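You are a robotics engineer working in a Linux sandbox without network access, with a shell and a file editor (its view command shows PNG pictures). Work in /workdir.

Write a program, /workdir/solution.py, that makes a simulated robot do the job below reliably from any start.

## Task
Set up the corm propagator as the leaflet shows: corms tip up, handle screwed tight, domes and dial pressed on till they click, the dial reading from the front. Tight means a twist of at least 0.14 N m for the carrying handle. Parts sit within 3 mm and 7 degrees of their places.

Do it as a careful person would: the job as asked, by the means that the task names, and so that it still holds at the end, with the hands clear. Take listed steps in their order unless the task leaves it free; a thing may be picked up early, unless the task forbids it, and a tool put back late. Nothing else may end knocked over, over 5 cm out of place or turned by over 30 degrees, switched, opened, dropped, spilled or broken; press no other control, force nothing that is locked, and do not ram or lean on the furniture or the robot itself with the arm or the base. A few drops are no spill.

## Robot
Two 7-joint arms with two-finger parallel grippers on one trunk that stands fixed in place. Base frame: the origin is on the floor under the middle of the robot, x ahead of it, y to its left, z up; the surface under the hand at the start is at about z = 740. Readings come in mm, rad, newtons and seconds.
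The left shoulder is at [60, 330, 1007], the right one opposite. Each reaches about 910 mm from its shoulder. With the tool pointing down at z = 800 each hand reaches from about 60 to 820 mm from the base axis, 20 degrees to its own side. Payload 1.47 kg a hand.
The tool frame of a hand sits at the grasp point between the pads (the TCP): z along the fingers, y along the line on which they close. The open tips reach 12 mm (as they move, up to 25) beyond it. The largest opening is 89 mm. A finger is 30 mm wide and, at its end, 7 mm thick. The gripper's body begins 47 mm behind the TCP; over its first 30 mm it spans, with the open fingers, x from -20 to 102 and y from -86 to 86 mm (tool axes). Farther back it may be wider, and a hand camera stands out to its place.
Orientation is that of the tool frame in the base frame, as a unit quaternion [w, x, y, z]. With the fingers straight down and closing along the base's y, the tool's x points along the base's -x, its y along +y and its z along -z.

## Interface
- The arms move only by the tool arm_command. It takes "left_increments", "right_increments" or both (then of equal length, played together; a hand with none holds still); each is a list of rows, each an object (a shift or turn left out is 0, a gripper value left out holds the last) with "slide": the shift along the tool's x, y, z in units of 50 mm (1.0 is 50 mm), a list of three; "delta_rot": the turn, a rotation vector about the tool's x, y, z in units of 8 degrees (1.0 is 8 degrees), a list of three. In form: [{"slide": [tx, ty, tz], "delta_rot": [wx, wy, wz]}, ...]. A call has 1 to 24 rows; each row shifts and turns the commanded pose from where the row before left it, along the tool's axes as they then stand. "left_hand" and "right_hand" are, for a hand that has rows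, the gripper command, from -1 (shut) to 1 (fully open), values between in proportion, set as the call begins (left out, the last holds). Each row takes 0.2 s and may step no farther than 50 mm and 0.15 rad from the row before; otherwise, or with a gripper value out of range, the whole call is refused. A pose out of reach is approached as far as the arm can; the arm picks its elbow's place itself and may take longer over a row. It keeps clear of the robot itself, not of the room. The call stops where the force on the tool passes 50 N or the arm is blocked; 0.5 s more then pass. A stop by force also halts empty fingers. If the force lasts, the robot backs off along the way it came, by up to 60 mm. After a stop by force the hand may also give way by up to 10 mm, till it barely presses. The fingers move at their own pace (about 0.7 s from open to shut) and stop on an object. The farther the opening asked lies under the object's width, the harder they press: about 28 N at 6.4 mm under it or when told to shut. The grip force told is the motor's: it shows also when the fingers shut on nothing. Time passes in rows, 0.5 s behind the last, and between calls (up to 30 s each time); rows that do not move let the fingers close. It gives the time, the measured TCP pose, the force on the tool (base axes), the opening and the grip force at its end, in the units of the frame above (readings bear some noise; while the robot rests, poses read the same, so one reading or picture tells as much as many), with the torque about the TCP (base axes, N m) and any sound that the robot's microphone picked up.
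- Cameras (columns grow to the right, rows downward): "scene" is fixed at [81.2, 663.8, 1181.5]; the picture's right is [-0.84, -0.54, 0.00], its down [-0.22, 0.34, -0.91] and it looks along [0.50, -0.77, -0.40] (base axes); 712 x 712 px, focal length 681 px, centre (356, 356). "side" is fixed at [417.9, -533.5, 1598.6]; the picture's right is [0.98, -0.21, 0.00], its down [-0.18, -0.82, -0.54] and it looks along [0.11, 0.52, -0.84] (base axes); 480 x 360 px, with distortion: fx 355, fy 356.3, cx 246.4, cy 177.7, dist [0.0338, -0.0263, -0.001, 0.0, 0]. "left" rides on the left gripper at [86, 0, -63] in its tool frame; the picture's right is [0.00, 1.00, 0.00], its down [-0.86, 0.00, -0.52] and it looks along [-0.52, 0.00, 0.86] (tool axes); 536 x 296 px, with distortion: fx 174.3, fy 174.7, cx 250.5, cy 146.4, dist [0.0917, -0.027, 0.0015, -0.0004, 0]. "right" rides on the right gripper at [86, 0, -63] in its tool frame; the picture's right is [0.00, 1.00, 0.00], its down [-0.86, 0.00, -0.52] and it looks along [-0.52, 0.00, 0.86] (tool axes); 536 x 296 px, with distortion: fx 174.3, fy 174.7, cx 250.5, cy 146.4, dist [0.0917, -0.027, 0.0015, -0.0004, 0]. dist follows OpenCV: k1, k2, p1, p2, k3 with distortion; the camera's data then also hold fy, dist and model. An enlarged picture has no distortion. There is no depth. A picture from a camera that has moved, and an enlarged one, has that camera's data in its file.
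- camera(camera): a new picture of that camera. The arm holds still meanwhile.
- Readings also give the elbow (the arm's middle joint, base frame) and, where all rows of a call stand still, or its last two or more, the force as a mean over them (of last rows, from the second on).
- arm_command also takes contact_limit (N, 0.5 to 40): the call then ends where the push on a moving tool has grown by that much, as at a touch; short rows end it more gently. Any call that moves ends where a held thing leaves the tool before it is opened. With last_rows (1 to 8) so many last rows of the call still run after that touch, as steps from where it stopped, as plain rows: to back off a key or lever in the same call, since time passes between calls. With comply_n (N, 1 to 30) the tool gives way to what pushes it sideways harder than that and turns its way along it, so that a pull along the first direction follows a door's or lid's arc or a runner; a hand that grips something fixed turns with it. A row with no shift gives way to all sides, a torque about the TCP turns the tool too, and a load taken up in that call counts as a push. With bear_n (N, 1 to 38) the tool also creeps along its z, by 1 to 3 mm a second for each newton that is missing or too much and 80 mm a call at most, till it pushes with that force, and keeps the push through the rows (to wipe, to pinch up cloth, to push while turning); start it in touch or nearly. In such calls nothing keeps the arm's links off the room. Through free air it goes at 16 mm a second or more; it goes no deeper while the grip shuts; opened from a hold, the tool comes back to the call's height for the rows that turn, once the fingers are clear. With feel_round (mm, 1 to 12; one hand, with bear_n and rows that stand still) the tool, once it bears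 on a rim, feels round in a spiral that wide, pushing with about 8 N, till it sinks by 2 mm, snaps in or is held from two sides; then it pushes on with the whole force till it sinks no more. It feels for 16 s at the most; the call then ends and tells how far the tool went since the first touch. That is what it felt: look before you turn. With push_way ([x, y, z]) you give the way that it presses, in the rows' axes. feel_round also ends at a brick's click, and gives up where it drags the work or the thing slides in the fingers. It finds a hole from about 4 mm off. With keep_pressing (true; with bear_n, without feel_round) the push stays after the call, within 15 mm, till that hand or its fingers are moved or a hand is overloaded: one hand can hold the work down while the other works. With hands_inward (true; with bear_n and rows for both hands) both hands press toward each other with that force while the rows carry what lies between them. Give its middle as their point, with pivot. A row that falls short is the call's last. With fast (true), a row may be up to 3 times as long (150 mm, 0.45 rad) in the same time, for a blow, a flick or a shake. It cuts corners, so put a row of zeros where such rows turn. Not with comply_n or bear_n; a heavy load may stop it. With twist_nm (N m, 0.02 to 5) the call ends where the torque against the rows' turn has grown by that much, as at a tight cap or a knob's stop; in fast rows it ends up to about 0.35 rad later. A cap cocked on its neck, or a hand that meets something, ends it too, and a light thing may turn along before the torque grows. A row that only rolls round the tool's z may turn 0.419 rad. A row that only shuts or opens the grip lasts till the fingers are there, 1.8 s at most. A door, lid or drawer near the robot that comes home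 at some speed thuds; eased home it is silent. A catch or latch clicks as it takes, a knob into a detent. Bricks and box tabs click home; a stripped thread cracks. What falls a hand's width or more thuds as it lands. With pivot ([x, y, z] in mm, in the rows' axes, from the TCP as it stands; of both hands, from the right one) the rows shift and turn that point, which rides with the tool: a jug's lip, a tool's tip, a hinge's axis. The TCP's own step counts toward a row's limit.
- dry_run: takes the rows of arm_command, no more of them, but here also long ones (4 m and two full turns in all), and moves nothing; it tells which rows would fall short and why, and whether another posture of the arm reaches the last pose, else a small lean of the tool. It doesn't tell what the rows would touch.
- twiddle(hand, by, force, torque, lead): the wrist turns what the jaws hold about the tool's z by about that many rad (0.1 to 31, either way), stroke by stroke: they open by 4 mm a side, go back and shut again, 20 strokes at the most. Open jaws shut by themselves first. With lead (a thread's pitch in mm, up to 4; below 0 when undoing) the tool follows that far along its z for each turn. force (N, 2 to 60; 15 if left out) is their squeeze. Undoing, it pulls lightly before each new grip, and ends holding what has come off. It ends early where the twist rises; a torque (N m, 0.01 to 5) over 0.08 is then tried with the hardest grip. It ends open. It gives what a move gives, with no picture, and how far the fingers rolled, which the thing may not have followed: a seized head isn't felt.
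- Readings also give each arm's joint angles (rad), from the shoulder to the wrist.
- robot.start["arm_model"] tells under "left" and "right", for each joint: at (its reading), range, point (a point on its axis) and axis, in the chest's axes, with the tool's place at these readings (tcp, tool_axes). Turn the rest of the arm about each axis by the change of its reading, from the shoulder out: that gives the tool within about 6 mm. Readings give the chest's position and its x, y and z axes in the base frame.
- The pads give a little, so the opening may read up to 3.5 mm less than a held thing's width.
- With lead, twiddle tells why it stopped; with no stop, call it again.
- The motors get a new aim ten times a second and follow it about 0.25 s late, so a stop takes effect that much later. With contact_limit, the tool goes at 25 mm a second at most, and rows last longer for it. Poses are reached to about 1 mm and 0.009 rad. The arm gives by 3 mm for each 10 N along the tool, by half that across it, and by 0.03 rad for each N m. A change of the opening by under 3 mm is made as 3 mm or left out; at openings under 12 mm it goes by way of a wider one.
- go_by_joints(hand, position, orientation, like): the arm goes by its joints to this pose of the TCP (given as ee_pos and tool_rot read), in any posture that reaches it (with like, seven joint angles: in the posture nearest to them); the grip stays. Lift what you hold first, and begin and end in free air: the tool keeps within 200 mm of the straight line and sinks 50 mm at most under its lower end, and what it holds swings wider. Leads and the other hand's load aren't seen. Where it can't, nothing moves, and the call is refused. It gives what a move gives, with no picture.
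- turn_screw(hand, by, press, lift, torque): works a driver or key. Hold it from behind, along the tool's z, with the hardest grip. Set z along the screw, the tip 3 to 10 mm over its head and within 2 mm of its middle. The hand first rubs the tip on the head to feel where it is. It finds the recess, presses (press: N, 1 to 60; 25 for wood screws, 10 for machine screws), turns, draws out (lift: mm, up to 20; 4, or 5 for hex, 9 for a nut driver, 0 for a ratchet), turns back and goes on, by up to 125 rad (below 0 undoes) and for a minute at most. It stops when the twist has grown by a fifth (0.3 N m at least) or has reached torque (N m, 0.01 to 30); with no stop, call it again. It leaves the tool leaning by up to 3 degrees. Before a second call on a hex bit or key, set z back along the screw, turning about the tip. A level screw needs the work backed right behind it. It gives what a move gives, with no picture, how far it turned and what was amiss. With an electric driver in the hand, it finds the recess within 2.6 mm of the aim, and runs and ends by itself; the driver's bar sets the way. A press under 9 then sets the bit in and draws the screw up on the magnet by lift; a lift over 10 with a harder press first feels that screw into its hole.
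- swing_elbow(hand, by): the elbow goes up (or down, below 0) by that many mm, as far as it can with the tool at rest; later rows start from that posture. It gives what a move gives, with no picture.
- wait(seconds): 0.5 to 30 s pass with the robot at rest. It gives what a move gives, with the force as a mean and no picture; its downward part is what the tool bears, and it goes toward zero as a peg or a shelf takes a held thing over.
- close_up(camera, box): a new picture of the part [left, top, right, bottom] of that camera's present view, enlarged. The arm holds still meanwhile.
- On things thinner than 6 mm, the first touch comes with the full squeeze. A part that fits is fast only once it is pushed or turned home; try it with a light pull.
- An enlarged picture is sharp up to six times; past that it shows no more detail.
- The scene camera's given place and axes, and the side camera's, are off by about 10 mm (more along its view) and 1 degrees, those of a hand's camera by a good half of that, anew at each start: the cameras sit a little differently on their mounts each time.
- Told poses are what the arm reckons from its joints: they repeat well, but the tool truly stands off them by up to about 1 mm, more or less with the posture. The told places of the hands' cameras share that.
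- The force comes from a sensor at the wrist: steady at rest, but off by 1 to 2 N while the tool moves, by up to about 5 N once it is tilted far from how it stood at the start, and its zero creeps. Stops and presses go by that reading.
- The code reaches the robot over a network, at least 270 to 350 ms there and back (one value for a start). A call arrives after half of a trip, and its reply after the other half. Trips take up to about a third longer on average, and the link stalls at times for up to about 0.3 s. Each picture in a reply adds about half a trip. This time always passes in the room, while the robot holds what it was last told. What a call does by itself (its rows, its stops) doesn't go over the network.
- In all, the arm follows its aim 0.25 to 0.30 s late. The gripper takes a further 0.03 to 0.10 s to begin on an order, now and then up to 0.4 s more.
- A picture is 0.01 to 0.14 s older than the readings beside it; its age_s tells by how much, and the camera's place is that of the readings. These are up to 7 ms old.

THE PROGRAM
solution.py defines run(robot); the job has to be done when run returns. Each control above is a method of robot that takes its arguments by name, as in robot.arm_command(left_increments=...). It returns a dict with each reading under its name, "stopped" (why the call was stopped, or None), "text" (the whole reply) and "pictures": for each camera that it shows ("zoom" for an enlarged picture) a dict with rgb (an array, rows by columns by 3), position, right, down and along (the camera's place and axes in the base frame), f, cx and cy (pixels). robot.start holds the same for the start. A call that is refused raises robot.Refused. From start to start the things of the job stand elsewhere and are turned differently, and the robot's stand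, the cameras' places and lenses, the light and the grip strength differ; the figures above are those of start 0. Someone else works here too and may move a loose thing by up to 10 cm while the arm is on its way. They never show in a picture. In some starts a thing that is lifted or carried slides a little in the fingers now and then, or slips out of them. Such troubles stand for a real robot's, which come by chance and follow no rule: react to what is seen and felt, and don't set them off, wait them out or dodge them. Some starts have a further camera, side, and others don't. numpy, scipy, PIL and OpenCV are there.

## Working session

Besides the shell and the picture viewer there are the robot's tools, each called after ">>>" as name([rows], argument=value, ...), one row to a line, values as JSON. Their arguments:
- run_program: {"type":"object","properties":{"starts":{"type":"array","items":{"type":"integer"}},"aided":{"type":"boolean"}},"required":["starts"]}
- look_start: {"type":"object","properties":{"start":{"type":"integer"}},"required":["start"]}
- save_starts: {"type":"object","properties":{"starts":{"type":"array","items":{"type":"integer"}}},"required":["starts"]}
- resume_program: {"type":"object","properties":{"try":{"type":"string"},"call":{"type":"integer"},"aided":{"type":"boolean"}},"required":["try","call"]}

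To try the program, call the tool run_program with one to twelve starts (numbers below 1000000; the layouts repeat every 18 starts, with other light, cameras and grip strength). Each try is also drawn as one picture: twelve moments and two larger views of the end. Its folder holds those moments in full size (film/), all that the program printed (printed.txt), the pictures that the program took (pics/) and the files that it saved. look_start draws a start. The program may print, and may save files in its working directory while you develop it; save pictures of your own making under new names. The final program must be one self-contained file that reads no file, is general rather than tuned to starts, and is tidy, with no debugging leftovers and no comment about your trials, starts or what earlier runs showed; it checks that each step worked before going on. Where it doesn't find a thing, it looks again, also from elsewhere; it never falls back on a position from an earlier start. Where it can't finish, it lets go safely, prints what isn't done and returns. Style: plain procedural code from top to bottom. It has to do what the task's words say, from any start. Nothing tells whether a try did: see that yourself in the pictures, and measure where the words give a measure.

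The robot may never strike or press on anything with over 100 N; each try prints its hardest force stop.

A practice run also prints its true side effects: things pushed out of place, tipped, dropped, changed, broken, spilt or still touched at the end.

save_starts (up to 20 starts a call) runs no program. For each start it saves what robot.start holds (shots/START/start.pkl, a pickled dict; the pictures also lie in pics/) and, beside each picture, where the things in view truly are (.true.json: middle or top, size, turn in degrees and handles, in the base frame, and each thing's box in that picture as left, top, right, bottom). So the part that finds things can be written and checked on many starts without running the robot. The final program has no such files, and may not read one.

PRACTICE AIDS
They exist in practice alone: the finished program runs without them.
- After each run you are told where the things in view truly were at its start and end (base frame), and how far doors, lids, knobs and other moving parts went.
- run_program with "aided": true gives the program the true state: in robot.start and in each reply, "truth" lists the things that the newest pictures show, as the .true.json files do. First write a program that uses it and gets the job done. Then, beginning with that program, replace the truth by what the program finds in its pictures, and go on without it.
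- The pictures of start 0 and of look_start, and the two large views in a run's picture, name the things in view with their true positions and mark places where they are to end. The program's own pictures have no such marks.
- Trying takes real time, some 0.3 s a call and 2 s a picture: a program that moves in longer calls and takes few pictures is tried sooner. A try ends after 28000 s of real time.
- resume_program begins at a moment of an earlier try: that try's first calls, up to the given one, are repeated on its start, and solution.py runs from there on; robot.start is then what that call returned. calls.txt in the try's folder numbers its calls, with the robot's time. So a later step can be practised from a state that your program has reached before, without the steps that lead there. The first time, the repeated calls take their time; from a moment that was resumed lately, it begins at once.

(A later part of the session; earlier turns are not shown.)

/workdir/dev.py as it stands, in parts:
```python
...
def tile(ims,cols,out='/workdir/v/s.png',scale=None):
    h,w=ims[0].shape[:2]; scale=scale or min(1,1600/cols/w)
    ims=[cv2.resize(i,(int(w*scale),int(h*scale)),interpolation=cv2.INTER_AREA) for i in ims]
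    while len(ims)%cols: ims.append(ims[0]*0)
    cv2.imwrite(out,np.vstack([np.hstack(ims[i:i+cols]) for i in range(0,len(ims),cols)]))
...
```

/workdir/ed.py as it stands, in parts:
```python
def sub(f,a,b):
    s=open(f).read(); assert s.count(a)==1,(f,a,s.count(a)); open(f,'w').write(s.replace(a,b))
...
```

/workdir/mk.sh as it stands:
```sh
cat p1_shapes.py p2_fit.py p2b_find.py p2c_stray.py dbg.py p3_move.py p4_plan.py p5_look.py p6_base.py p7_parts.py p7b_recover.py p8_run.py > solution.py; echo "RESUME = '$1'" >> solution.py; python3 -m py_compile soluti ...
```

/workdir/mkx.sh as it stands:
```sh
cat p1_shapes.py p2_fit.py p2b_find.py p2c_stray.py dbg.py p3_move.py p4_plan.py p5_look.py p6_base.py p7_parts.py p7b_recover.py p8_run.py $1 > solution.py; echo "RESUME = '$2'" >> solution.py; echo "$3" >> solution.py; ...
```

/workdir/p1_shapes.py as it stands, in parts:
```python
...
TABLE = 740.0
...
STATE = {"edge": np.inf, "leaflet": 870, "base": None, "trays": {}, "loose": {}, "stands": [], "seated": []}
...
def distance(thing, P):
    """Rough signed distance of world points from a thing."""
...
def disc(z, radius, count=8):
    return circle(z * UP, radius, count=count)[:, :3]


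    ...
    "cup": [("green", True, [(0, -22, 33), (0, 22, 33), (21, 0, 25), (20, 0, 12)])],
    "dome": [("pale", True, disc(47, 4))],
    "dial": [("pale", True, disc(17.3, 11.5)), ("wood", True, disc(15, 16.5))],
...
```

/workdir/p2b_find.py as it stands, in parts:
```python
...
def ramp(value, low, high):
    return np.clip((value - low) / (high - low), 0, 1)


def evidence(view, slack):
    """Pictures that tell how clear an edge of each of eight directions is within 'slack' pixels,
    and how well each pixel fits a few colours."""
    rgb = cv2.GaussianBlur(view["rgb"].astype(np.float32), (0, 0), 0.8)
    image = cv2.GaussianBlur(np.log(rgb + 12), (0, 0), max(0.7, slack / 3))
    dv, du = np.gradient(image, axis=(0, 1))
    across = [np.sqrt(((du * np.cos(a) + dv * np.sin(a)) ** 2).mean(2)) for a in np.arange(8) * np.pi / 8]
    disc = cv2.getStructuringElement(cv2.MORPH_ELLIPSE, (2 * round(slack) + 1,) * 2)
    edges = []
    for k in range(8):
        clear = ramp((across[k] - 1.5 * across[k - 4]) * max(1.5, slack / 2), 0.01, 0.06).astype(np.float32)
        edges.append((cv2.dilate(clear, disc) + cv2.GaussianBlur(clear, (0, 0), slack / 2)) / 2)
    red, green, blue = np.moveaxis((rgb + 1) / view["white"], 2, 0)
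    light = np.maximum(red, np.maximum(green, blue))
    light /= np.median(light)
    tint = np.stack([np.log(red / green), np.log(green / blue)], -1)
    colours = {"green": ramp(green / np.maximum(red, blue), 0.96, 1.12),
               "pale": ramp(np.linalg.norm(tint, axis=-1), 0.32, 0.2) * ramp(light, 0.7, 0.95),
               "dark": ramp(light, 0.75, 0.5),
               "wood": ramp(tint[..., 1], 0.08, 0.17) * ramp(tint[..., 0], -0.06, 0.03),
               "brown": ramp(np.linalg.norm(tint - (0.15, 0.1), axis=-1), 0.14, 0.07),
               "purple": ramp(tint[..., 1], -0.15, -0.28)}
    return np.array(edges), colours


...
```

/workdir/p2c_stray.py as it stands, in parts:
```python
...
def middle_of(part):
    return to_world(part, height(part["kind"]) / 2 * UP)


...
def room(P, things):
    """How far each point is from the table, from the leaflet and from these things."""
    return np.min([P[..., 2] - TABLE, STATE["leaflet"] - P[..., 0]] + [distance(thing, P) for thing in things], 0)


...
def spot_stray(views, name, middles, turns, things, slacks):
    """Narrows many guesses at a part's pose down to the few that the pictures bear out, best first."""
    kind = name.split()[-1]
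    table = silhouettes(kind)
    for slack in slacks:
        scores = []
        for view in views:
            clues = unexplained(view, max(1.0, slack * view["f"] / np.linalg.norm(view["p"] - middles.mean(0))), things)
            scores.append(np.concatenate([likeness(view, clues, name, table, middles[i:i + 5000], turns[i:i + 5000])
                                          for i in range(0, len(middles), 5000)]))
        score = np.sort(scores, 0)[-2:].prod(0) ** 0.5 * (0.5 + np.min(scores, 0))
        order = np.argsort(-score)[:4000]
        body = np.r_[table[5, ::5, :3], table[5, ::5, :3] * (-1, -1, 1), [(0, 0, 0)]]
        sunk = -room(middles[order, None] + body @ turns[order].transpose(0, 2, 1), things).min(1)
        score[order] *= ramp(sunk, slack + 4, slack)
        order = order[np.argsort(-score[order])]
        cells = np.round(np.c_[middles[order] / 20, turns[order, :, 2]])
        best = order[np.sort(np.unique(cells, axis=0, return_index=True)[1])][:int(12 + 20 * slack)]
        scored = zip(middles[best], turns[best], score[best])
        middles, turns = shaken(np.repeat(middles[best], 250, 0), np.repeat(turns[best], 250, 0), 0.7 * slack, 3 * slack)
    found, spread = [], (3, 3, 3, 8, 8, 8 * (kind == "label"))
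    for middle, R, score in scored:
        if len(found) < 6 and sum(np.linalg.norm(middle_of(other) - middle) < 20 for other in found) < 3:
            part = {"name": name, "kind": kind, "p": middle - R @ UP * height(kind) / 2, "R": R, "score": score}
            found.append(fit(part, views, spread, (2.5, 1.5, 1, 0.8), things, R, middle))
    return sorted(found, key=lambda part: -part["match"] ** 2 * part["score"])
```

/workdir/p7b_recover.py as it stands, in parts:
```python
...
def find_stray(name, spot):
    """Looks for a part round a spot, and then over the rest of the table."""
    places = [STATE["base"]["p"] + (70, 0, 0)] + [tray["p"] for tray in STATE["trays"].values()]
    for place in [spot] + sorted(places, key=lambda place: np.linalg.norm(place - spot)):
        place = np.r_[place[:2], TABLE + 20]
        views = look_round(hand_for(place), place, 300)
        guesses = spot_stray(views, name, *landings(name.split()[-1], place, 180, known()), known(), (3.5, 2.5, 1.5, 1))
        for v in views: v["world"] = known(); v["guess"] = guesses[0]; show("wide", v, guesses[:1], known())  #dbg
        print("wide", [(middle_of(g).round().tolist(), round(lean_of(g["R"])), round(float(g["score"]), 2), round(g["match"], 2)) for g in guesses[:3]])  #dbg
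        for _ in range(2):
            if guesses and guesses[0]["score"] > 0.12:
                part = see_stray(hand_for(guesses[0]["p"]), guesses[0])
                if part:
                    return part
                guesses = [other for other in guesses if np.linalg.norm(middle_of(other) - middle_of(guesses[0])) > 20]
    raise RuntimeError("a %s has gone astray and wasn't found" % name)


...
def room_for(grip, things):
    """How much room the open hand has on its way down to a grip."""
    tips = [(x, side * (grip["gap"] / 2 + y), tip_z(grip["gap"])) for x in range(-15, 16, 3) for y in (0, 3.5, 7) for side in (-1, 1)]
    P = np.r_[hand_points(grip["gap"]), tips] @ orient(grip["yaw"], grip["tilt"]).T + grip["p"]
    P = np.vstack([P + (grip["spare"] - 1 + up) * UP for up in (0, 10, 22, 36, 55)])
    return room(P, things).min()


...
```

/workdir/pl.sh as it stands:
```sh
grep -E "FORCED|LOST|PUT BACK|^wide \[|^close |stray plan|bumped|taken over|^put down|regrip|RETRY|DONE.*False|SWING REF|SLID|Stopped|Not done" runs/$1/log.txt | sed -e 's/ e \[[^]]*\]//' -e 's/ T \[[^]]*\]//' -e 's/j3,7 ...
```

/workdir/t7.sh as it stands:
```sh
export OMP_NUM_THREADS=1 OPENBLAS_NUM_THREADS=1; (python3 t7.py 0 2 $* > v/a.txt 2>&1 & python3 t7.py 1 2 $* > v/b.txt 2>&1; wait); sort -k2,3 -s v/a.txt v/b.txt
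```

View /workdir/v/s.png

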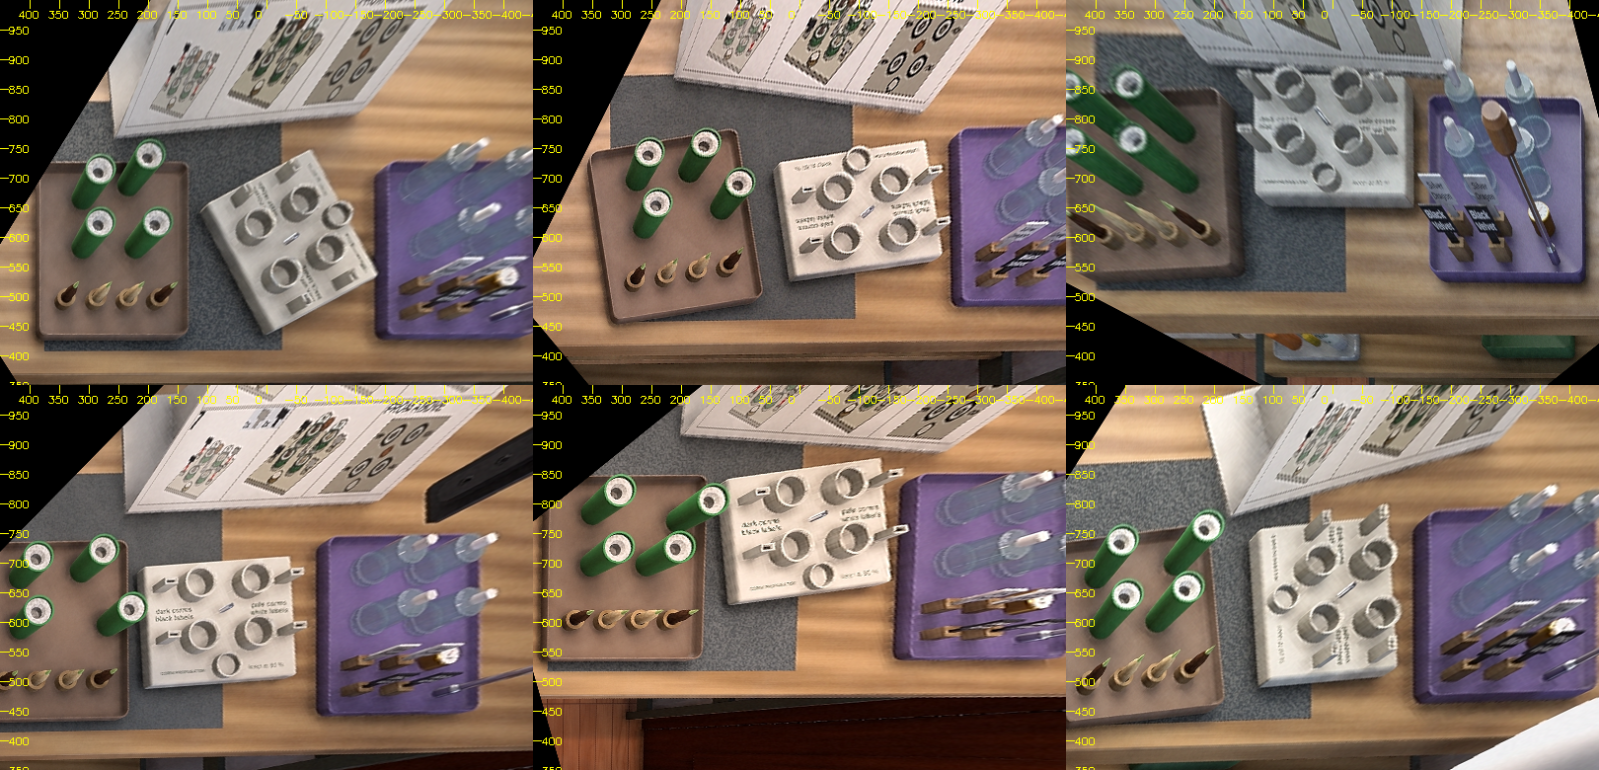

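```bash
cd /workdir; python3 - <<'E'
from ed import *
sub('p2b_find.py','''               "dark": ramp''','''               "glassy": ramp(tint[..., 0], -0.03, -0.07) * ramp(tint[..., 1], 0.05, 0) * ramp(light, 0.65, 0.85),
               "dark": ramp''')
sub('p1_shapes.py','''"dome": [("pale", True, disc(47, 4))],''','''"dome": [("pale", True, disc(47, 4)), ("glassy", True, np.r_[disc(10, 17), disc(26, 17)])],''')
sub('p2c_stray.py','''"""How far each point is from the table, from the leaflet and from these things."""
    return np.min([P[..., 2] - TABLE, STATE["leaflet"] - P[..., 0]] + [distance(thing, P) for thing in things], 0)''','''"""How far each point is from the table and from these things."""
    return np.min([P[..., 2] - TABLE] + [distance(thing, P) for thing in things], 0)''')
sub('p2c_stray.py','''        order = np.argsort(-score)[:4000]
''','''        score *= 1 - 0.5 * ramp(middles[:, 0] - STATE["leaflet"], -10, 20)  # the leaflet has pictures of the parts
        order = np.argsort(-score)[:4000]
''')
sub('p7b_recover.py','''    return room(P, things).min()
''','''    leaflet = max(STATE["leaflet"], middle_of(grip["part"])[0] + 20) + 0.4 * (P[:, 2] - TABLE)
    return min(room(P, things).min(), (leaflet + 5 - P[:, 0]).min())
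''')
E
ls runs/034*/*wide.pkl runs/035*/*wide.pkl runs/036*/*wide.pkl runs/037*/*wide.pkl runs/038*/*wide.pkl | sed 's/.*runs.//' | tr '\n' ' '; for r in 034 035 036 037; do grep -E "^wide \[|^close|LOST" runs/${r}_*/log.txt | cut -c1-130; done
```

```text
034_start26/d003_wide.pkl 034_start26/d004_wide.pkl 034_start26/d005_wide.pkl 034_start26/d017_wide.pkl 034_start26/d018_wide.pkl 034_start26/d019_wide.pkl 034_start26/d023_wide.pkl 034_start26/d024_wide.pkl 034_start26/d025_wide.pkl 034_start26/d034_wide.pkl 034_start26/d035_wide.pkl 034_start26/d036_wide.pkl 034_start26/d040_wide.pkl 034_start26/d041_wide.pkl 034_start26/d042_wide.pkl 034_start26/d059_wide.pkl 034_start26/d060_wide.pkl 034_start26/d061_wide.pkl 034_start26/d070_wide.pkl 034_start26/d071_wide.pkl 034_start26/d072_wide.pkl 034_start26/d079_wide.pkl 034_start26/d080_wide.pkl 034_start26/d081_wide.pkl 036_start38/d027_wide.pkl 036_start38/d028_wide.pkl 036_start38/d029_wide.pkl 036_start38/d053_wide.pkl 036_start38/d054_wide.pkl 036_start38/d055_wide.pkl 036_start38/d079_wide.pkl 036_start38/d080_wide.pkl 036_start38/d081_wide.pkl 036_start38/d105_wide.pkl 036_start38/d106_wide.pkl 036_start38/d107_wide.pkl 036_start38/d131_wide.pkl 036_start38/d132_wide.pkl 036_start38/d133_wide.pkl 036_start38/d157_wide.pkl 036_start38/d158_wide.pkl 036_start38/d159_wide.pkl 036_start38/d183_wide.pkl 036_start38/d184_wide.pkl 036_start38/d185_wide.pkl 036_start38/d209_wide.pkl 036_start38/d210_wide.pkl 036_start38/d211_wide.pkl 036_start38/d235_wide.pkl 036_start38/d236_wide.pkl 036_start38/d237_wide.pkl 036_start38/d261_wide.pkl 036_start38/d262_wide.pkl 036_start38/d263_wide.pkl 036_start38/d287_wide.pkl 036_start38/d288_wide.pkl 036_start38/d289_wide.pkl 036_start38/d313_wide.pkl 036_start38/d314_wide.pkl 036_start38/d315_wide.pkl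 036_start38/d339_wide.pkl 036_start38/d340_wide.pkl 036_start38/d341_wide.pkl 036_start38/d365_wide.pkl 036_start38/d366_wide.pkl 036_start38/d367_wide.pkl 036_start38/d391_wide.pkl 036_start38/d392_wide.pkl 036_start38/d393_wide.pkl 036_start38/d420_wide.pkl 036_start38/d421_wide.pkl 036_start38/d422_wide.pkl 036_start38/d439_wide.pkl 036_start38/d440_wide.pkl 036_start38/d441_wide.pkl 036_start38/d445_wide.pkl 036_start38/d446_wide.pkl 036_start38/d447_wide.pkl 036_start38/d471_wide.pkl 036_start38/d472_wide.pkl 036_start38/d473_wide.pkl 036_start38/d477_wide.pkl 036_start38/d478_wide.pkl 036_start38/d479_wide.pkl 036_start38/d483_wide.pkl 036_start38/d484_wide.pkl 036_start38/d485_wide.pkl 036_start38/d489_wide.pkl 036_start38/d490_wide.pkl 036_start38/d491_wide.pkl 036_start38/d518_wide.pkl 036_start38/d519_wide.pkl 036_start38/d520_wide.pkl 036_start38/d544_wide.pkl 036_start38/d545_wide.pkl 036_start38/d546_wide.pkl 036_start38/d570_wide.pkl 036_start38/d571_wide.pkl 036_start38/d572_wide.pkl 036_start38/d596_wide.pkl 036_start38/d597_wide.pkl 036_start38/d598_wide.pkl 036_start38/d622_wide.pkl 036_start38/d623_wide.pkl 036_start38/d624_wide.pkl 036_start38/d648_wide.pkl 036_start38/d649_wide.pkl 036_start38/d650_wide.pkl 036_start38/d674_wide.pkl 036_start38/d675_wide.pkl 036_start38/d676_wide.pkl 036_start38/d700_wide.pkl 036_start38/d701_wide.pkl 036_start38/d702_wide.pkl 036_start38/d726_wide.pkl 036_start38/d727_wide.pkl 036_start38/d728_wide.pkl 036_start38/d752_wide.pkl 036_start38/d753_wide.pkl 036_start38/d754_wide.pkl 036_start38/d778_wide.pkl 036_start38/d779_wide.pkl 036_start38/d780_wide.pkl 037_start38/d007_wide.pkl 037_start38/d008_wide.pkl 037_start38/d009_wide.pkl 037_start38/d016_wide.pkl 037_start38/d017_wide.pkl 037_start38/d018_wide.pkl 037_start38/d022_wide.pkl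 037_start38/d023_wide.pkl 037_start38/d024_wide.pkl 037_start38/d031_wide.pkl 037_start38/d032_wide.pkl 037_start38/d033_wide.pkl 038_start38/d007_wide.pkl 038_start38/d008_wide.pkl 038_start38/d009_wide.pkl 038_start38/d016_wide.pkl 038_start38/d017_wide.pkl 038_start38/d018_wide.pkl 038_start38/d025_wide.pkl 038_start38/d026_wide.pkl 038_start38/d027_wide.pkl 038_start38/d034_wide.pkl 038_start38/d035_wide.pkl 038_start38/d036_wide.pkl LOST pale corm [599.  19. 828.]
wide [([672.0, 24.0, 748.0], 93, 0.2, 0.83), ([672.0, 25.0, 746.0], 87, 0.18, 0.79), ([671.0, 24.0, 749.0], 125, 0.15, 0.78)]
close corm [686.72, 15.94, 747.63] yaw -123.44 lean 90.42 match 0.85/177 score 0.58 TRUE-EST [0.4, -0.3, -0.5] yaw 65.0 tilt 96
close corm [537.78, 128.45, 949.58] yaw -26.02 lean 3.66 match 0.90/145 score 0.73 TRUE-EST [1.4, 0.6, -0.5] yaw 115.0 tilt 4
LOST dark corm [598. 100. 802.]
wide [([591.0, 121.0, 773.0], 1, 0.36, 0.91), ([591.0, 121.0, 774.0], 1, 0.33, 0.92), ([592.0, 122.0, 772.0], 1, 0.21, 0.92)]
close corm [592.13, 121.97, 755.66] yaw -19.16 lean 0.76 match 0.99/147 score 0.50 TRUE-EST [0.1, 0.1, 0.3] yaw 15.0 tilt 0
wide [([592.0, 121.0, 772.0], 1, 0.39, 0.92), ([591.0, 121.0, 773.0], 1, 0.38, 0.91), ([591.0, 121.0, 772.0], 2, 0.22, 0.87)]
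close corm [591.52, 121.48, 755.28] yaw -30.32 lean 0.17 match 1.00/136 score 0.46 TRUE-EST [0.5, -0.5, 0.7] yaw 20.0 tilt 0
LOST pale corm [494. 238. 802.]
wide [([461.0, 277.0, 752.0], 80, 0.35, 0.84), ([460.0, 277.0, 755.0], 102, 0.35, 0.8), ([461.0, 277.0, 751.0], 84, 0.31, 0.89)]
close corm [469.78, 263.41, 751.23] yaw -144.95 lean 83.83 match 0.91/185 score 0.48 TRUE-EST [0.3, -0.7, -1.1] yaw 36.0 tilt 88
wide [([550.0, 401.0, 750.0], 92, 0.49, 0.87), ([550.0, 401.0, 750.0], 92, 0.46, 0.86), ([550.0, 400.0, 750.0], 95, 0.43, 0.87)]
close corm [559.16, 387.02, 752.48] yaw -143.32 lean 91.60 match 0.92/175 score 0.50 TRUE-EST [0.7, 0.1, -1.0] yaw 31.0 tilt 96
close corm [536.46, 126.5, 950.62] yaw -49.85 lean 4.10 match 0.99/146 score 0.79 TRUE-EST [0.2, 0.6, 0.4] yaw -147.0 tilt 4
LOST dome [603.  71. 882.]
wide [([723.0, 120.0, 765.0], 0, 0.88, 0.84), ([718.0, 119.0, 768.0], 3, 0.62, 0.67), ([729.0, 121.0, 766.0], 14, 0.51, 0.67)]
close dome [721.73, 119.98, 740.01] yaw 125.35 lean 0.04 match 0.84/662 score 0.83 TRUE-EST [0.3, 0.0, -0.0] yaw -64.0 tilt 0
LOST dome [603. -38. 830.]
wide [([781.0, 12.0, 767.0], 132, 0.52, 0.6), ([781.0, 13.0, 770.0], 129, 0.51, 0.57), ([783.0, 10.0, 765.0], 132, 0.48, 0.61)]
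close dome [802.7, 10.68, 790.3] yaw -94.00 lean 125.31 match 0.60/619 score 0.38 TRUE-EST [-183.7, 73.2, 36.7] yaw -66.0 tilt 0
close dome [747.85, -95.74, 767.93] yaw -53.00 lean 51.68 match 0.52/600 score 0.29 TRUE-EST [-192.2, -70.8, -14.1] yaw -91.0 tilt
wide [([780.0, 14.0, 768.0], 138, 0.59, 0.65), ([782.0, 13.0, 774.0], 125, 0.52, 0.6), ([797.0, 12.0, 772.0], 75, 0.5, 0.61)]
close dome [807.91, 12.92, 805.93] yaw -62.05 lean 138.31 match 0.66/577 score 0.36 TRUE-EST [-192.6, 73.8, 25.5] yaw -66.0 tilt 0
LOST dome [615. -28. 832.]
wide [([511.0, -45.0, 798.0], 0, 0.14, 0.91), ([594.0, -43.0, 798.0], 2, 0.17, 0.81), ([511.0, -45.0, 798.0], 2, 0.12, 0.88)]
close corm [511.84, -45.08, 780.67] yaw 84.48 lean 0.91 match 0.95/105 score 0.30 TRUE-EST [0.4, -0.1, 0.3] yaw -103.0 tilt 0
wide [([485.0, 369.0, 761.0], 1, 0.25, 0.88), ([487.0, 370.0, 759.0], 9, 0.23, 0.8), ([475.0, 360.0, 762.0], 54, 0.21, 0.82)]
close corm [484.92, 369.09, 744.42] yaw -114.49 lean 0.78 match 0.89/155 score 0.44 TRUE-EST [0.1, -0.3, -0.4] yaw -106.0 tilt 0
wide [([489.0, 372.0, 760.0], 15, 0.28, 0.78), ([489.0, 370.0, 763.0], 11, 0.29, 0.69), ([490.0, 371.0, 761.0], 12, 0.31, 0.67)]
close corm [487.19, 370.6, 743.68] yaw -56.40 lean 0.86 match 0.95/172 score 0.54 TRUE-EST [-0.2, 0.2, 0.3] yaw -122.0 tilt 0
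wide [([488.0, 371.0, 760.0], 8, 0.33, 0.8), ([488.0, 371.0, 760.0], 9, 0.32, 0.78), ([490.0, 370.0, 763.0], 10, 0.24, 0.71)]
close corm [485.95, 370.09, 744.08] yaw -42.88 lean 2.71 match 0.92/163 score 0.50 TRUE-EST [0.5, 0.3, -0.1] yaw -120.0 tilt 0
wide [([486.0, 371.0, 761.0], 3, 0.33, 0.87), ([488.0, 371.0, 762.0], 8, 0.28, 0.75), ([489.0, 372.0, 762.0], 17, 0.19, 0.68)]
close corm [486.72, 371.14, 744.61] yaw 142.57 lean 2.20 match 0.80/172 score 0.43 TRUE-EST [-0.2, 0.3, -0.6] yaw -112.0 tilt 0
wide [([486.0, 370.0, 760.0], 2, 0.28, 0.89), ([486.0, 370.0, 760.0], 4, 0.27, 0.87), ([476.0, 361.0, 762.0], 54, 0.17, 0.72)]
close corm [484.83, 369.75, 743.61] yaw 1.63 lean 0.98 match 0.90/156 score 0.42 TRUE-EST [0.1, -0.0, 0.4] yaw -107.0 tilt 0
wide [([487.0, 370.0, 761.0], 3, 0.29, 0.82), ([488.0, 371.0, 761.0], 8, 0.26, 0.77), ([491.0, 371.0, 758.0], 15, 0.2, 0.67)]
close corm [485.85, 369.33, 744.42] yaw -121.78 lean 1.22 match 0.93/160 score 0.48 TRUE-EST [0.1, 0.3, -0.4] yaw -114.0 tilt 0
wide [([488.0, 371.0, 761.0], 5, 0.29, 0.84), ([488.0, 371.0, 761.0], 10, 0.28, 0.78), ([490.0, 369.0, 762.0], 12, 0.2, 0.7)]
close corm [486.23, 369.78, 744.29] yaw -68.16 lean 0.63 match 0.96/162 score 0.52 TRUE-EST [-0.2, 0.0, -0.3] yaw -119.0 tilt 0
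wide [([487.0, 371.0, 762.0], 2, 0.31, 0.81), ([488.0, 371.0, 762.0], 8, 0.26, 0.77), ([490.0, 371.0, 762.0], 15, 0.25, 0.67)]
close corm [486.87, 371.62, 743.71] yaw 74.89 lean 0.39 match 0.96/174 score 0.49 TRUE-EST [0.2, 0.3, 0.3] yaw -112.0 tilt 0
wide [([488.0, 370.0, 761.0], 3, 0.32, 0.87), ([488.0, 370.0, 761.0], 4, 0.29, 0.86), ([489.0, 371.0, 761.0], 15, 0.25, 0.73)]
close corm [486.16, 369.45, 744.42] yaw 29.84 lean 2.34 match 0.92/162 score 0.46 TRUE-EST [0.5, -0.0, -0.4] yaw -177.0 tilt 0
wide [([488.0, 371.0, 762.0], 3, 0.28, 0.8), ([490.0, 371.0, 762.0], 12, 0.26, 0.74), ([490.0, 370.0, 762.0], 11, 0.25, 0.7)]
close corm [486.58, 370.6, 744.19] yaw -82.13 lean 1.05 match 0.96/169 score 0.52 TRUE-EST [0.4, 0.1, -0.2] yaw 169.0 tilt 0
wide [([487.0, 371.0, 761.0], 4, 0.26, 0.86), ([488.0, 371.0, 761.0], 10, 0.28, 0.78), ([490.0, 371.0, 760.0], 8, 0.18, 0.71)]
close corm [485.98, 369.97, 744.19] yaw -34.95 lean 0.71 match 0.94/163 score 0.49 TRUE-EST [-0.1, -0.2, -0.2] yaw 167.0 tilt 0
wide [([485.0, 370.0, 761.0], 1, 0.29, 0.91), ([485.0, 370.0, 761.0], 1, 0.24, 0.86), ([475.0, 361.0, 763.0], 51, 0.2, 0.77)]
close corm [483.91, 368.92, 744.64] yaw 89.72 lean 2.07 match 0.94/150 score 0.39 TRUE-EST [0.8, 0.6, -0.6] yaw 175.0 tilt 0
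wide [([487.0, 371.0, 762.0], 6, 0.29, 0.75), ([488.0, 370.0, 760.0], 10, 0.23, 0.75), ([490.0, 372.0, 761.0], 13, 0.18, 0.72)]
close corm [485.5, 370.88, 744.17] yaw -124.75 lean 0.70 match 0.90/166 score 0.49 TRUE-EST [0.5, -0.1, -0.2] yaw 146.0 tilt 0
wide [([487.0, 370.0, 762.0], 2, 0.32, 0.85), ([488.0, 370.0, 761.0], 10, 0.3, 0.77), ([489.0, 371.0, 761.0], 10, 0.23, 0.73)]
close corm [485.78, 370.18, 743.81] yaw -117.40 lean 2.81 match 0.91/164 score 0.50 TRUE-EST [0.6, 0.3, 0.2] yaw 139.0 tilt 0
wide [([482.0, 365.0, 760.0], 47, 0.33, 0.94), ([482.0, 366.0, 759.0], 47, 0.34, 0.92), ([482.0, 365.0, 760.0], 46, 0.35, 0.9)]
close corm [489.51, 375.41, 748.15] yaw -28.01 lean 46.09 match 0.97/181 score 0.52 TRUE-EST [0.4, -0.1, -0.9] yaw 150.0 tilt 46
wide [([537.0, -89.0, 763.0], 82, 0.29, 0.85), ([537.0, -89.0, 763.0], 81, 0.25, 0.88), ([536.0, -88.0, 770.0], 106, 0.25, 0.76)]
close corm [524.59, -99.82, 762.43] yaw 130.14 lean 83.29 match 0.93/181 score 0.35 TRUE-EST [-0.3, -0.4, -0.4] yaw 126.0 tilt 88
wide [([474.0, 360.0, 760.0], 47, 0.32, 0.88), ([474.0, 360.0, 760.0], 47, 0.33, 0.84), ([473.0, 360.0, 759.0], 50, 0.31, 0.83)]
close corm [464.27, 349.92, 749.66] yaw 154.36 lean 50.98 match 0.95/147 score 0.49 TRUE-EST [0.3, -0.1, -0.4] yaw 54.0 tilt 53
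wide [([485.0, 370.0, 756.0], 67, 0.5, 0.95), ([485.0, 369.0, 756.0], 69, 0.42, 0.93), ([486.0, 370.0, 756.0], 65, 0.34, 0.89)]
close corm [494.72, 382.35, 750.12] yaw -29.05 lean 70.36 match 0.95/182 score 0.57 TRUE-EST [0.4, 0.0, -0.8] yaw 90.0 tilt 71
wide [([483.0, 364.0, 760.0], 47, 0.36, 0.94), ([483.0, 365.0, 760.0], 46, 0.36, 0.91), ([483.0, 365.0, 759.0], 48, 0.35, 0.89)]
close corm [491.67, 374.05, 748.37] yaw -51.20 lean 48.80 match 0.98/181 score 0.52 TRUE-EST [0.1, 0.3, -0.6] yaw 75.0 tilt 49
wide [([485.0, 365.0, 757.0], 63, 0.5, 0.92), ([485.0, 366.0, 757.0], 62, 0.46, 0.89), ([486.0, 366.0, 757.0], 62, 0.4, 0.91)]
close corm [494.89, 378.01, 749.49] yaw -50.36 lean 64.63 match 0.90/191 score 0.58 TRUE-EST [-0.3, 0.0, 0.2] yaw 81.0 tilt 64
wide [([487.0, 370.0, 754.0], 73, 0.48, 0.92), ([487.0, 369.0, 754.0], 76, 0.45, 0.93), ([489.0, 370.0, 753.0], 75, 0.38, 0.8)]
close corm [498.55, 381.48, 750.86] yaw -48.35 lean 78.13 match 0.95/182 score 0.51 TRUE-EST [0.2, 0.3, -0.4] yaw 99.0 tilt 79
close corm [527.13, 102.57, 944.69] yaw -31.27 lean 1.96 match 0.95/141 score 0.43 TRUE-EST [-0.1, -1.0, 1.3] yaw 111.0 tilt 2
wide [([502.0, -335.0, 760.0], 1, 0.58, 0.91), ([503.0, -336.0, 751.0], 171, 0.17, 0.91), ([504.0, -336.0, 758.0], 116, 0.1, 0.64)
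close corm [502.27, -334.54, 743.8] yaw 30.79 lean 0.07 match 0.90/183 score 0.72 TRUE-EST [-0.3, -0.5, 0.2] yaw 101.0 tilt 0
wide [([472.0, -335.0, 760.0], 0, 0.49, 0.93), ([470.0, -335.0, 761.0], 13, 0.21, 0.84), ([472.0, -337.0, 751.0], 169, 0.17, 0.84)
close corm [472.42, -335.11, 743.52] yaw -127.41 lean 0.20 match 0.95/182 score 0.47 TRUE-EST [-0.4, 0.1, 0.5] yaw 73.0 tilt 0
wide [([472.0, -336.0, 760.0], 1, 0.48, 0.91), ([471.0, -336.0, 761.0], 4, 0.21, 0.9), ([472.0, -336.0, 757.0], 169, 0.15, 0.75)]
close corm [472.22, -335.68, 743.52] yaw 103.53 lean 0.17 match 0.99/183 score 0.68 TRUE-EST [-0.2, -0.3, 0.5] yaw 23.0 tilt 0
wide [([473.0, -337.0, 760.0], 1, 0.44, 0.95), ([473.0, -338.0, 754.0], 164, 0.15, 0.88), ([470.0, -335.0, 760.0], 6, 0.15, 0.77)]
close corm [472.89, -336.54, 743.52] yaw -138.03 lean 0.19 match 0.99/183 score 0.63 TRUE-EST [0.1, -0.4, 0.5] yaw -16.0 tilt 0
wide [([472.0, -336.0, 759.0], 1, 0.44, 0.92), ([470.0, -336.0, 761.0], 14, 0.16, 0.88), ([473.0, -337.0, 754.0], 166, 0.14, 0.81)
close corm [472.88, -335.32, 743.54] yaw 130.59 lean 0.36 match 0.99/183 score 0.73 TRUE-EST [0.1, -0.6, 0.5] yaw -50.0 tilt 0
wide [([472.0, -336.0, 760.0], 1, 0.46, 0.91), ([470.0, -336.0, 761.0], 13, 0.16, 0.85), ([472.0, -336.0, 758.0], 99, 0.09, 0.69)]
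close corm [472.62, -335.8, 743.54] yaw -88.73 lean 0.40 match 1.00/181 score 0.68 TRUE-EST [0.5, -0.1, 0.5] yaw -109.0 tilt 0
wide [([472.0, -336.0, 761.0], 1, 0.48, 0.94), ([473.0, -338.0, 752.0], 169, 0.17, 0.92), ([471.0, -336.0, 763.0], 6, 0.18, 0.81)]
close corm [472.45, -336.26, 743.55] yaw 108.56 lean 0.44 match 0.99/184 score 0.70 TRUE-EST [-0.4, -0.6, 0.5] yaw -121.0 tilt 0
wide [([472.0, -337.0, 758.0], 0, 0.44, 0.93), ([473.0, -338.0, 750.0], 171, 0.17, 0.94), ([470.0, -336.0, 761.0], 14, 0.16, 0.83)
close corm [471.88, -336.76, 743.51] yaw 54.83 lean 0.10 match 0.94/183 score 0.61 TRUE-EST [0.1, -0.2, 0.5] yaw -162.0 tilt 0
wide [([472.0, -337.0, 761.0], 1, 0.45, 0.93), ([471.0, -338.0, 757.0], 1, 0.18, 0.75), ([473.0, -337.0, 756.0], 169, 0.16, 0.77)]
close corm [472.61, -337.08, 743.58] yaw -154.23 lean 0.73 match 0.96/183 score 0.63 TRUE-EST [-0.7, 0.3, 0.4] yaw 170.0 tilt 0
wide [([472.0, -337.0, 760.0], 0, 0.46, 0.96), ([471.0, -337.0, 759.0], 3, 0.21, 0.85), ([473.0, -337.0, 755.0], 169, 0.16, 0.79)]
close corm [471.84, -336.52, 743.53] yaw -136.77 lean 0.23 match 0.95/184 score 0.66 TRUE-EST [0.2, -0.5, 0.5] yaw 166.0 tilt 0
wide [([473.0, -337.0, 761.0], 2, 0.48, 0.88), ([472.0, -337.0, 759.0], 2, 0.2, 0.86), ([474.0, -337.0, 754.0], 168, 0.16, 0.78)]
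close corm [472.6, -337.11, 743.51] yaw -104.48 lean 0.11 match 1.00/184 score 0.72 TRUE-EST [-0.6, 0.1, 0.5] yaw 114.0 tilt 0
LOST dome [614. -29. 831.]
wide [([697.0, 25.0, 762.0], 98, 0.4, 0.8), ([696.0, 25.0, 763.0], 98, 0.34, 0.81), ([692.0, 30.0, 768.0], 96, 0.3, 0.6)]
close dome [682.98, 46.0, 767.21] yaw 27.79 lean 97.10 match 0.67/574 score 0.43 TRUE-EST [-0.6, 0.9, -1.0] yaw -154.0 tilt 99
close dome [689.38, -127.73, 785.98] yaw 68.76 lean 59.39 match 0.25/600 score 0.12 TRUE-EST [-134.3, -82.9, -29.2] yaw -90.0 tilt
wide [([696.0, 26.0, 764.0], 113, 0.46, 0.74), ([692.0, 27.0, 767.0], 120, 0.42, 0.73), ([688.0, 29.0, 770.0], 109, 0.42, 0.66)]
close dome [683.62, 46.05, 767.23] yaw 26.93 lean 98.50 match 0.68/572 score 0.41 TRUE-EST [-1.3, 0.7, -0.4] yaw -154.0 tilt 99
wide [([706.0, -203.0, 794.0], 63, 0.25, 0.54), ([507.0, -135.0, 794.0], 71, 0.24, 0.51), ([548.0, -132.0, 781.0], 72, 0.26, 0.49)
close dome [688.5, -187.77, 777.95] yaw 84.71 lean 57.23 match 0.34/616 score 0.16 TRUE-EST [-133.4, -27.2, -22.0] yaw -90.0 tilt 
close dome [510.33, -142.25, 792.17] yaw -179.46 lean 90.62 match 0.41/584 score 0.19 TRUE-EST [66.7, -98.8, -21.9] yaw -90.0 tilt
wide [([485.0, 201.0, 772.0], 107, 0.21, 0.51), ([491.0, 202.0, 778.0], 108, 0.2, 0.51), ([459.0, 203.0, 770.0], 101, 0.19, 0.52)]
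close dome [468.56, 167.67, 767.43] yaw 177.70 lean 91.31 match 0.50/566 score 0.17 TRUE-EST [226.4, -168.6, -3.8] yaw -154.0 tilt
close dome [470.18, 169.16, 767.64] yaw 178.28 lean 88.31 match 0.47/587 score 0.19 TRUE-EST [224.7, -170.1, -5.4] yaw -154.0 tiltls: cannot access 'runs/035*/*wide.pkl': No such file or directory
grep: runs/035_*/log.txt: No such file or directory
```

```bash
cd /workdir; sed -i 's/^WIDE=.*/WIDE=[(34,70),(34,79),(37,7),(37,16),(37,22),(38,7),(38,16),(38,25),(38,34)]/' t7.py; sh t7.sh dome
```

```text
34.070 dome [ 605. -126.  768.] L105 s0.34 m0.61 | None
37.022 dome [ 645. -299.  787.] L31 s0.10 m0.48 | None | 0.07 0.57
38.016 dome [ 714. -116.  766.] L100 s0.15 m0.71 | None
31.038 dome [ 550. -202.  767.] L99 s0.34 m0.72 | ([1, 0, 0], 99)
34.079 dome [ 605. -122.  770.] L104 s0.24 m0.71 | None | 0.12 0.50
38.007 dome [ 718. -116.  762.] L105 s0.31 m0.71 | None | 0.15 0.60
38.025 dome [ 640. -298.  796.] L27 s0.09 m0.44 | None | 0.10 0.41
38.034 dome [469. 199. 764.] L107 s0.08 m0.53 | None | 0.07 0.56
33.043 dome [566. -44. 788.] L84 s0.22 m0.72 | ([1, 0, 0], 84)
32.045 dome [619. -23. 788.] L16 s0.47 m0.84 | ([0, 0, 0], 16)
32.040 dome [619. -24. 788.] L15 s0.50 m0.84 | ([0, 1, 0], 16)
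31.023 dome [665.  -2. 763.] L99 s0.31 m0.83 | ([0, 0, 0], 99) | 0.17 0.55
31.033 dome [665.  -2. 763.] L104 s0.17 m0.75 | ([0, 0, 0], 99) | 0.14 0.50
31.028 dome [665.  -3. 763.] L99 s0.37 m0.82 | ([0, 1, 0], 99) | 0.21 0.80
37.007 dome [697.  25. 762.] L98 s0.39 m0.81 | None
37.016 dome [697.  27. 762.] L113 s0.45 m0.76 | None
```

```bash
cd /workdir; sed -i 's/guesses\[0\]\["score"\] > 0.12/guesses[0]["score"] > 0.09/' p7b_recover.py; sh mkx.sh x0.py 036_start38/cp_10.pkl "SEED=4; DROPS=[10,11,12,14,15,16,17]"
```

```text
(no output)
```

>>> resume_program(try="036_start38", call=345, aided=true)

```text
start 38: the program ran to its end; ended at 2244 s after 748 calls; force stops 0; side effects: none; picture: runs/039_start38/film.png
truly, at the start (base frame, mm): propagator base middle [602.0, 18.0, 756.0], turned -92.0 degrees; green cup middle [561.0, 369.0, 762.0], turned -93.0 degrees; dark corm middle [471.0, 407.0, 761.0], turned -93.0 degrees; black corm label middle [460.0, -185.0, 769.0], turned -90.0 degrees; green cup middle [574.0, 245.0, 762.0], turned 79.0 degrees; pale corm middle [468.0, 355.0, 761.0], turned -93.0 degrees; white corm label middle [503.0, -185.0, 769.0], turned -90.0 degrees; green cup middle [644.0, 365.0, 762.0], turned -93.0 degrees; dark corm middle [463.0, 251.0, 761.0], turned -93.0 degrees; black corm label middle [460.0, -250.0, 769.0], turned -90.0 degrees; green cup middle [648.0, 224.0, 762.0], turned 101.0 degrees; pale corm middle [466.0, 303.0, 761.0], turned -93.0 degrees; white corm label middle [503.0, -250.0, 769.0], turned -90.0 degrees; clear dome middle [577.0, -215.0, 770.0], turned -90.0 degrees; clear dome middle [577.0, -305.0, 770.0], turned -90.0 degrees; clear dome middle [660.0, -215.0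, 770.0], turned -90.0 degrees
truly, at the end (base frame, mm): propagator base middle [539.0, 1.0, 756.0], turned -90.0 degrees; green cup middle [597.0, -44.0, 774.0], turned 0.0 degrees; dark corm middle [596.0, 46.0, 798.0], turned 59.0 degrees; black corm label middle [460.0, -185.0, 769.0], turned -90.0 degrees; green cup middle [513.0, -45.0, 774.0], turned 112.0 degrees; pale corm middle [513.0, -45.0, 798.0], turned -101.0 degrees; white corm label middle [503.0, -185.0, 769.0], turned -90.0 degrees; green cup middle [596.0, 46.0, 774.0], turned 110.0 degrees; dark corm middle [511.0, 45.0, 798.0], turned -34.0 degrees; black corm label middle [648.0, -79.0, 752.0], turned -88.0 degrees; green cup middle [511.0, 46.0, 774.0], turned 171.0 degrees; pale corm middle [597.0, -43.0, 798.0], turned -9.0 degrees; white corm label middle [503.0, -250.0, 769.0], turned -90.0 degrees; clear dome middle [511.0, 46.0, 812.0], turned -44.0 degrees; clear dome middle [513.0, -45.0, 812.0], turned -59.0 degrees; clear dome middle [596.0, 46.0, 812.0], turned -15.0 degrees
```

```bash
cd /workdir; sh pl.sh 039_start38 190 60
```

```text
LOST dome [614. -29. 832.]
wide [([730, -130, 762.0], 99, 0.34, 0.83)
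close dome [753.3, -140.82, 767.25] lean 98.84 match 0.77/644 score 0.41 TRUE-EST [-0, -0.1, -0.2] tilt 99
stray plan width: 46.5, way: side, yaw: 344.9, tilt: 14, slant: -85, hand: right, merit: 10.2, room: 3.9}
close dome [552.31, -92.38, 924.05] lean 16.67 match 0.52/501 score 0.24 TRUE-EST [-5.6, 2.1, -4.0] tilt 4
close dome [537.27, -87.2, 919.49] lean 5.10 match 0.73/522 score 0.28 TRUE-EST [0.4, -0.1, -0.4] tilt 4
stray plan {way: top, yaw: 157.2, tilt: -5.6, slant: -10, width: 14.1, hand: left, merit: 20, room: 4.9}
   taken over 1005.9 [541.9, -86.7, 988.7] F [0.7, 0, -0.5] gap 14.1 27.7 
carried dome [593.9, 48.64, 832.59] lean 2.61 match 0.79/159 SLID [ 0.9  1.7 -0.4] TRUE-EST [-1, 1.1, -0.1] tilt 3
LOST dome [601. -63. 830.]
wide [([636, -231, 767.0], 102, 0.24, 0.72)
close dome [642.65, -254.72, 771.34] lean 99.14 match 0.72/620 score 0.25 TRUE-EST [-58.8, 15, 2.8] tilt 0
stray plan width: 46.5, way: side, yaw: 285.4, tilt: 4.1, slant: -95, hand: right, merit: 10.1, room: 2.4}
close dome [547.95, -93.75, 922.04] lean 12.40 match 0.55/469 score 0.28 TRUE-EST [52.3, 136.1, -135.4] tilt 0
close dome [550.86, -92.28, 923.97] lean 15.62 match 0.51/495 score 0.28 TRUE-EST [51.5, 135.3, -137.0] tilt 0
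close dome [548.83, -94.1, 923.11] lean 13.65 match 0.54/488 score 0.27 TRUE-EST [52, 136.3, -136.4] tilt 0
put down [ 472. -336.  793.] 270 -0.0 15.281638790752028
wide [([475, -334, 766.0], 106, 0.35, 0.59)
close dome [474.19, -358.14, 771.37] lean 99.17 match 0.64/621 score 0.29 TRUE-EST [100.9, 27.5, 2.8] tilt 0
stray plan width: 46.5, way: side, yaw: 265.7, tilt: -0.8, slant: -100, hand: right, merit: 11.5, room: 17.7}
close dome [550.04, -93.84, 923.49] lean 18.74 match 0.58/474 score 0.29 TRUE-EST [52.4, 134.5, -136.1] tilt 0
close dome [551.87, -93.55, 924.02] lean 20.86 match 0.57/480 score 0.29 TRUE-EST [51.7, 134.2, -136.3] tilt 0
close dome [549.41, -93.49, 923.2] lean 18.00 match 0.58/476 score 0.30 TRUE-EST [52.7, 134.3, -135.9] tilt 0
stray plan {way: top, yaw: 349.4, tilt: 15.7, slant: 0, width: 14.1, hand: left, merit: 20.1, room: 4.0}
   taken over 1490.8 [533.3, -83.1, 987.1] F [0.8, 0.3, 0.0] gap 14.4 27.7 
RETRY x4
carried dome [584.96, -44.68, 831.13] lean 13.21 match 0.81/177 SLID [10.3 -1.6 -0.6] TRUE-EST [0.6, 90.8, -44.6] tilt 0
LOST dome [510.  44. 829.]
wide [([483, -13, 808.0], 30, 0.33, 0.68)
close dome [488.69, -17.89, 782.96] lean 23.77 match 0.83/659 score 0.38 TRUE-EST [0.2, -0, 1.2] tilt 24
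stray plan {way: top, yaw: 310.8, tilt: 18.8, slant: -5, width: 14.1, hand: right, merit: 21.2, room: 28.1}
carried dome [512.11, 44.26, 833.21] lean 0.76 match 0.81/154 SLID [-0.2 -0.3 -2.2] TRUE-EST [0.2, -0.7, 1.0] tilt 1
LOST black label [638. -33. 838.]
wide [([689, 145, 760.0], 39, 0.17, 0.57)
close label [699.46, 152.13, 780.82] lean 113.84 match 0.37/430 score 0.02 TRUE-EST [-28.7, -233.6, -18.7] tilt 116
close label [704.03, 138, 781.58] lean 130.50 match 0.44/399 score 0.02 TRUE-EST [-71.4, -228.2, -13.3] tilt 116
wide [([645, 187, 750.0], 91, 0.31, 0.71)
close label [663.67, 193.78, 745.26] lean 77.30 match 0.51/383 score 0.07 TRUE-EST [8.1, -267.4, 1.2] tilt 116
close label [643.78, 189.9, 754.42] lean 82.64 match 0.50/386 score 0.10 TRUE-EST [28.6, -264.4, -5.6] tilt 116
wide [([707, -109, 743.0], 75, 0.23, 0.51)
close label [680.41, -128.13, 756.31] lean 93.87 match 0.22/403 score 0.03 TRUE-EST [-57.3, 49.7, -2.6] tilt 116
close label [701.16, -102.75, 753.0] lean 42.28 match 0.20/388 score 0.02 TRUE-EST [-69.5, 27.9, -19.5] tilt 116
wide [([670, 205, 771.0], 13, 0.23, 0.69)
close label [684.89, 199.85, 757.85] lean 50.38 match 0.46/372 score 0.03 TRUE-EST [-19.9, -269.7, -21.8] tilt 116
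close label [684.51, 193.08, 761.65] lean 46.39 match 0.49/379 score 0.03 TRUE-EST [-43.8, -288.6, -26.9] tilt 116
Stopped: a black label has gone astray and wasnt found
Not done: black label, white label, black label, white label
```

```bash
cd /workdir; ls runs/039_start38/*.jpg | sed 's/.*\///; s/.jpg//' | tr '\n' ' ' | cut -c1-2500; cat sv.py; cat t8.py
```

```text
d001_survey d002_hover d003_done d004_done d005_done d006_done d007_wide d008_wide d009_wide d010_close d011_close d012_close d013_close d014_close d015_close d016_close d017_close d018_close d019_base d020_seat d021_done d022_done d023_done d024_done d025_survey d026_hover d027_done d028_done d029_done d030_wide d031_wide d032_wide d033_close d034_close d035_close d036_close d037_close d038_close d039_close d040_close d041_close d042_close d043_close d044_close d045_done d046_done d047_done d048_wide d049_wide d050_wide d051_close d052_close d053_close d054_close d055_close d056_close d057_close d058_close d059_close d060_close d061_close d062_close d063_base d064_seat d065_base d066_seat d067_base d068_seat d069_base d070_seat d071_base d072_seat d073_done d074_done d075_done d076_survey d077_hover d078_done d079_done d080_wide d081_wide d082_wide d083_close d084_close d085_close d086_base d087_seat d088_done d089_done d090_survey d091_hover d092_base d093_seat d094_done d095_survey d096_hover d097_wide d098_wide d099_wide d100_close d101_close d102_close d103_close d104_close d105_close d106_wide d107_wide d108_wide d109_close d110_close d111_close d112_close d113_close d114_close d115_wide d116_wide d117_wide d118_close d119_close d120_close d121_close d122_close d123_close d124_wide d125_wide d126_wide d127_close d128_close d129_close d130_close d131_close d132_close 
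# sv.py RUNDIR TAG first count cols scale : tile of debug pictures
import sys,glob,cv2,numpy as np
from dev import tile
r,tag,a,n,c=sys.argv[1],sys.argv[2],int(sys.argv[3]),int(sys.argv[4]),int(sys.argv[5])
fs=sorted(glob.glob(f'runs/{r}*/d*_{tag}.jpg')); fs=fs[a:][:n]; print([f[-14:] for f in fs])
tile([cv2.imread(f) for f in fs],c,'v/s.png',float(sys.argv[6]) if len(sys.argv)>6 else .6)
from t7 import *
ims=[]
for tag,vs in cases():
    if tag in sys.argv[1:]:
        f=pickle.load(open(f'v/f_{tag}.pkl','rb'))[0]
        for v in vs:
            k=4; S=int(0.9*max(height(f["kind"]),34)*v["f"]/np.linalg.norm(v["p"]-f["p"]))
            u=project(v,middle_of(f)); k=100/S
            M=np.array([[k,0,100-k*u[0]],[0,k,100-k*u[1]]]); im=cv2.warpAffine(np.ascontiguousarray(v["rgb"][...,::-1]),M,(200,200),flags=cv2.INTER_CUBIC); o=im.copy()
            E=visible_edges(v,f,[])
            for q in project(v,E[:,:3]) if len(E) else []: cv2.circle(o,(int((q[0]*k+M[0,2])*16),int((q[1]*k+M[1,2])*16)),16,(0,0,255),-1,cv2.LINE_AA,4)
            cv2.putText(o,tag,(2,14),0,.5,(0,255,255)); ims.append(np.hstack([im,o]) if v is vs[0] else o)
rows=[np.hstack(ims[i:i+3]) for i in range(0,len(ims),3)]
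tile(rows,2,'v/s.png',1)
```

```bash
cd /workdir; python3 - <<'E'
from dev import *
ims=[cv2.imread(glob.glob(f'runs/039_start38/d{n:03d}_*.jpg')[0]) for n in (36,37,38,97,98,99,106,107,108)]
tile(ims,3,'v/s.png',0.66)
E
```

```text
(no output)
```

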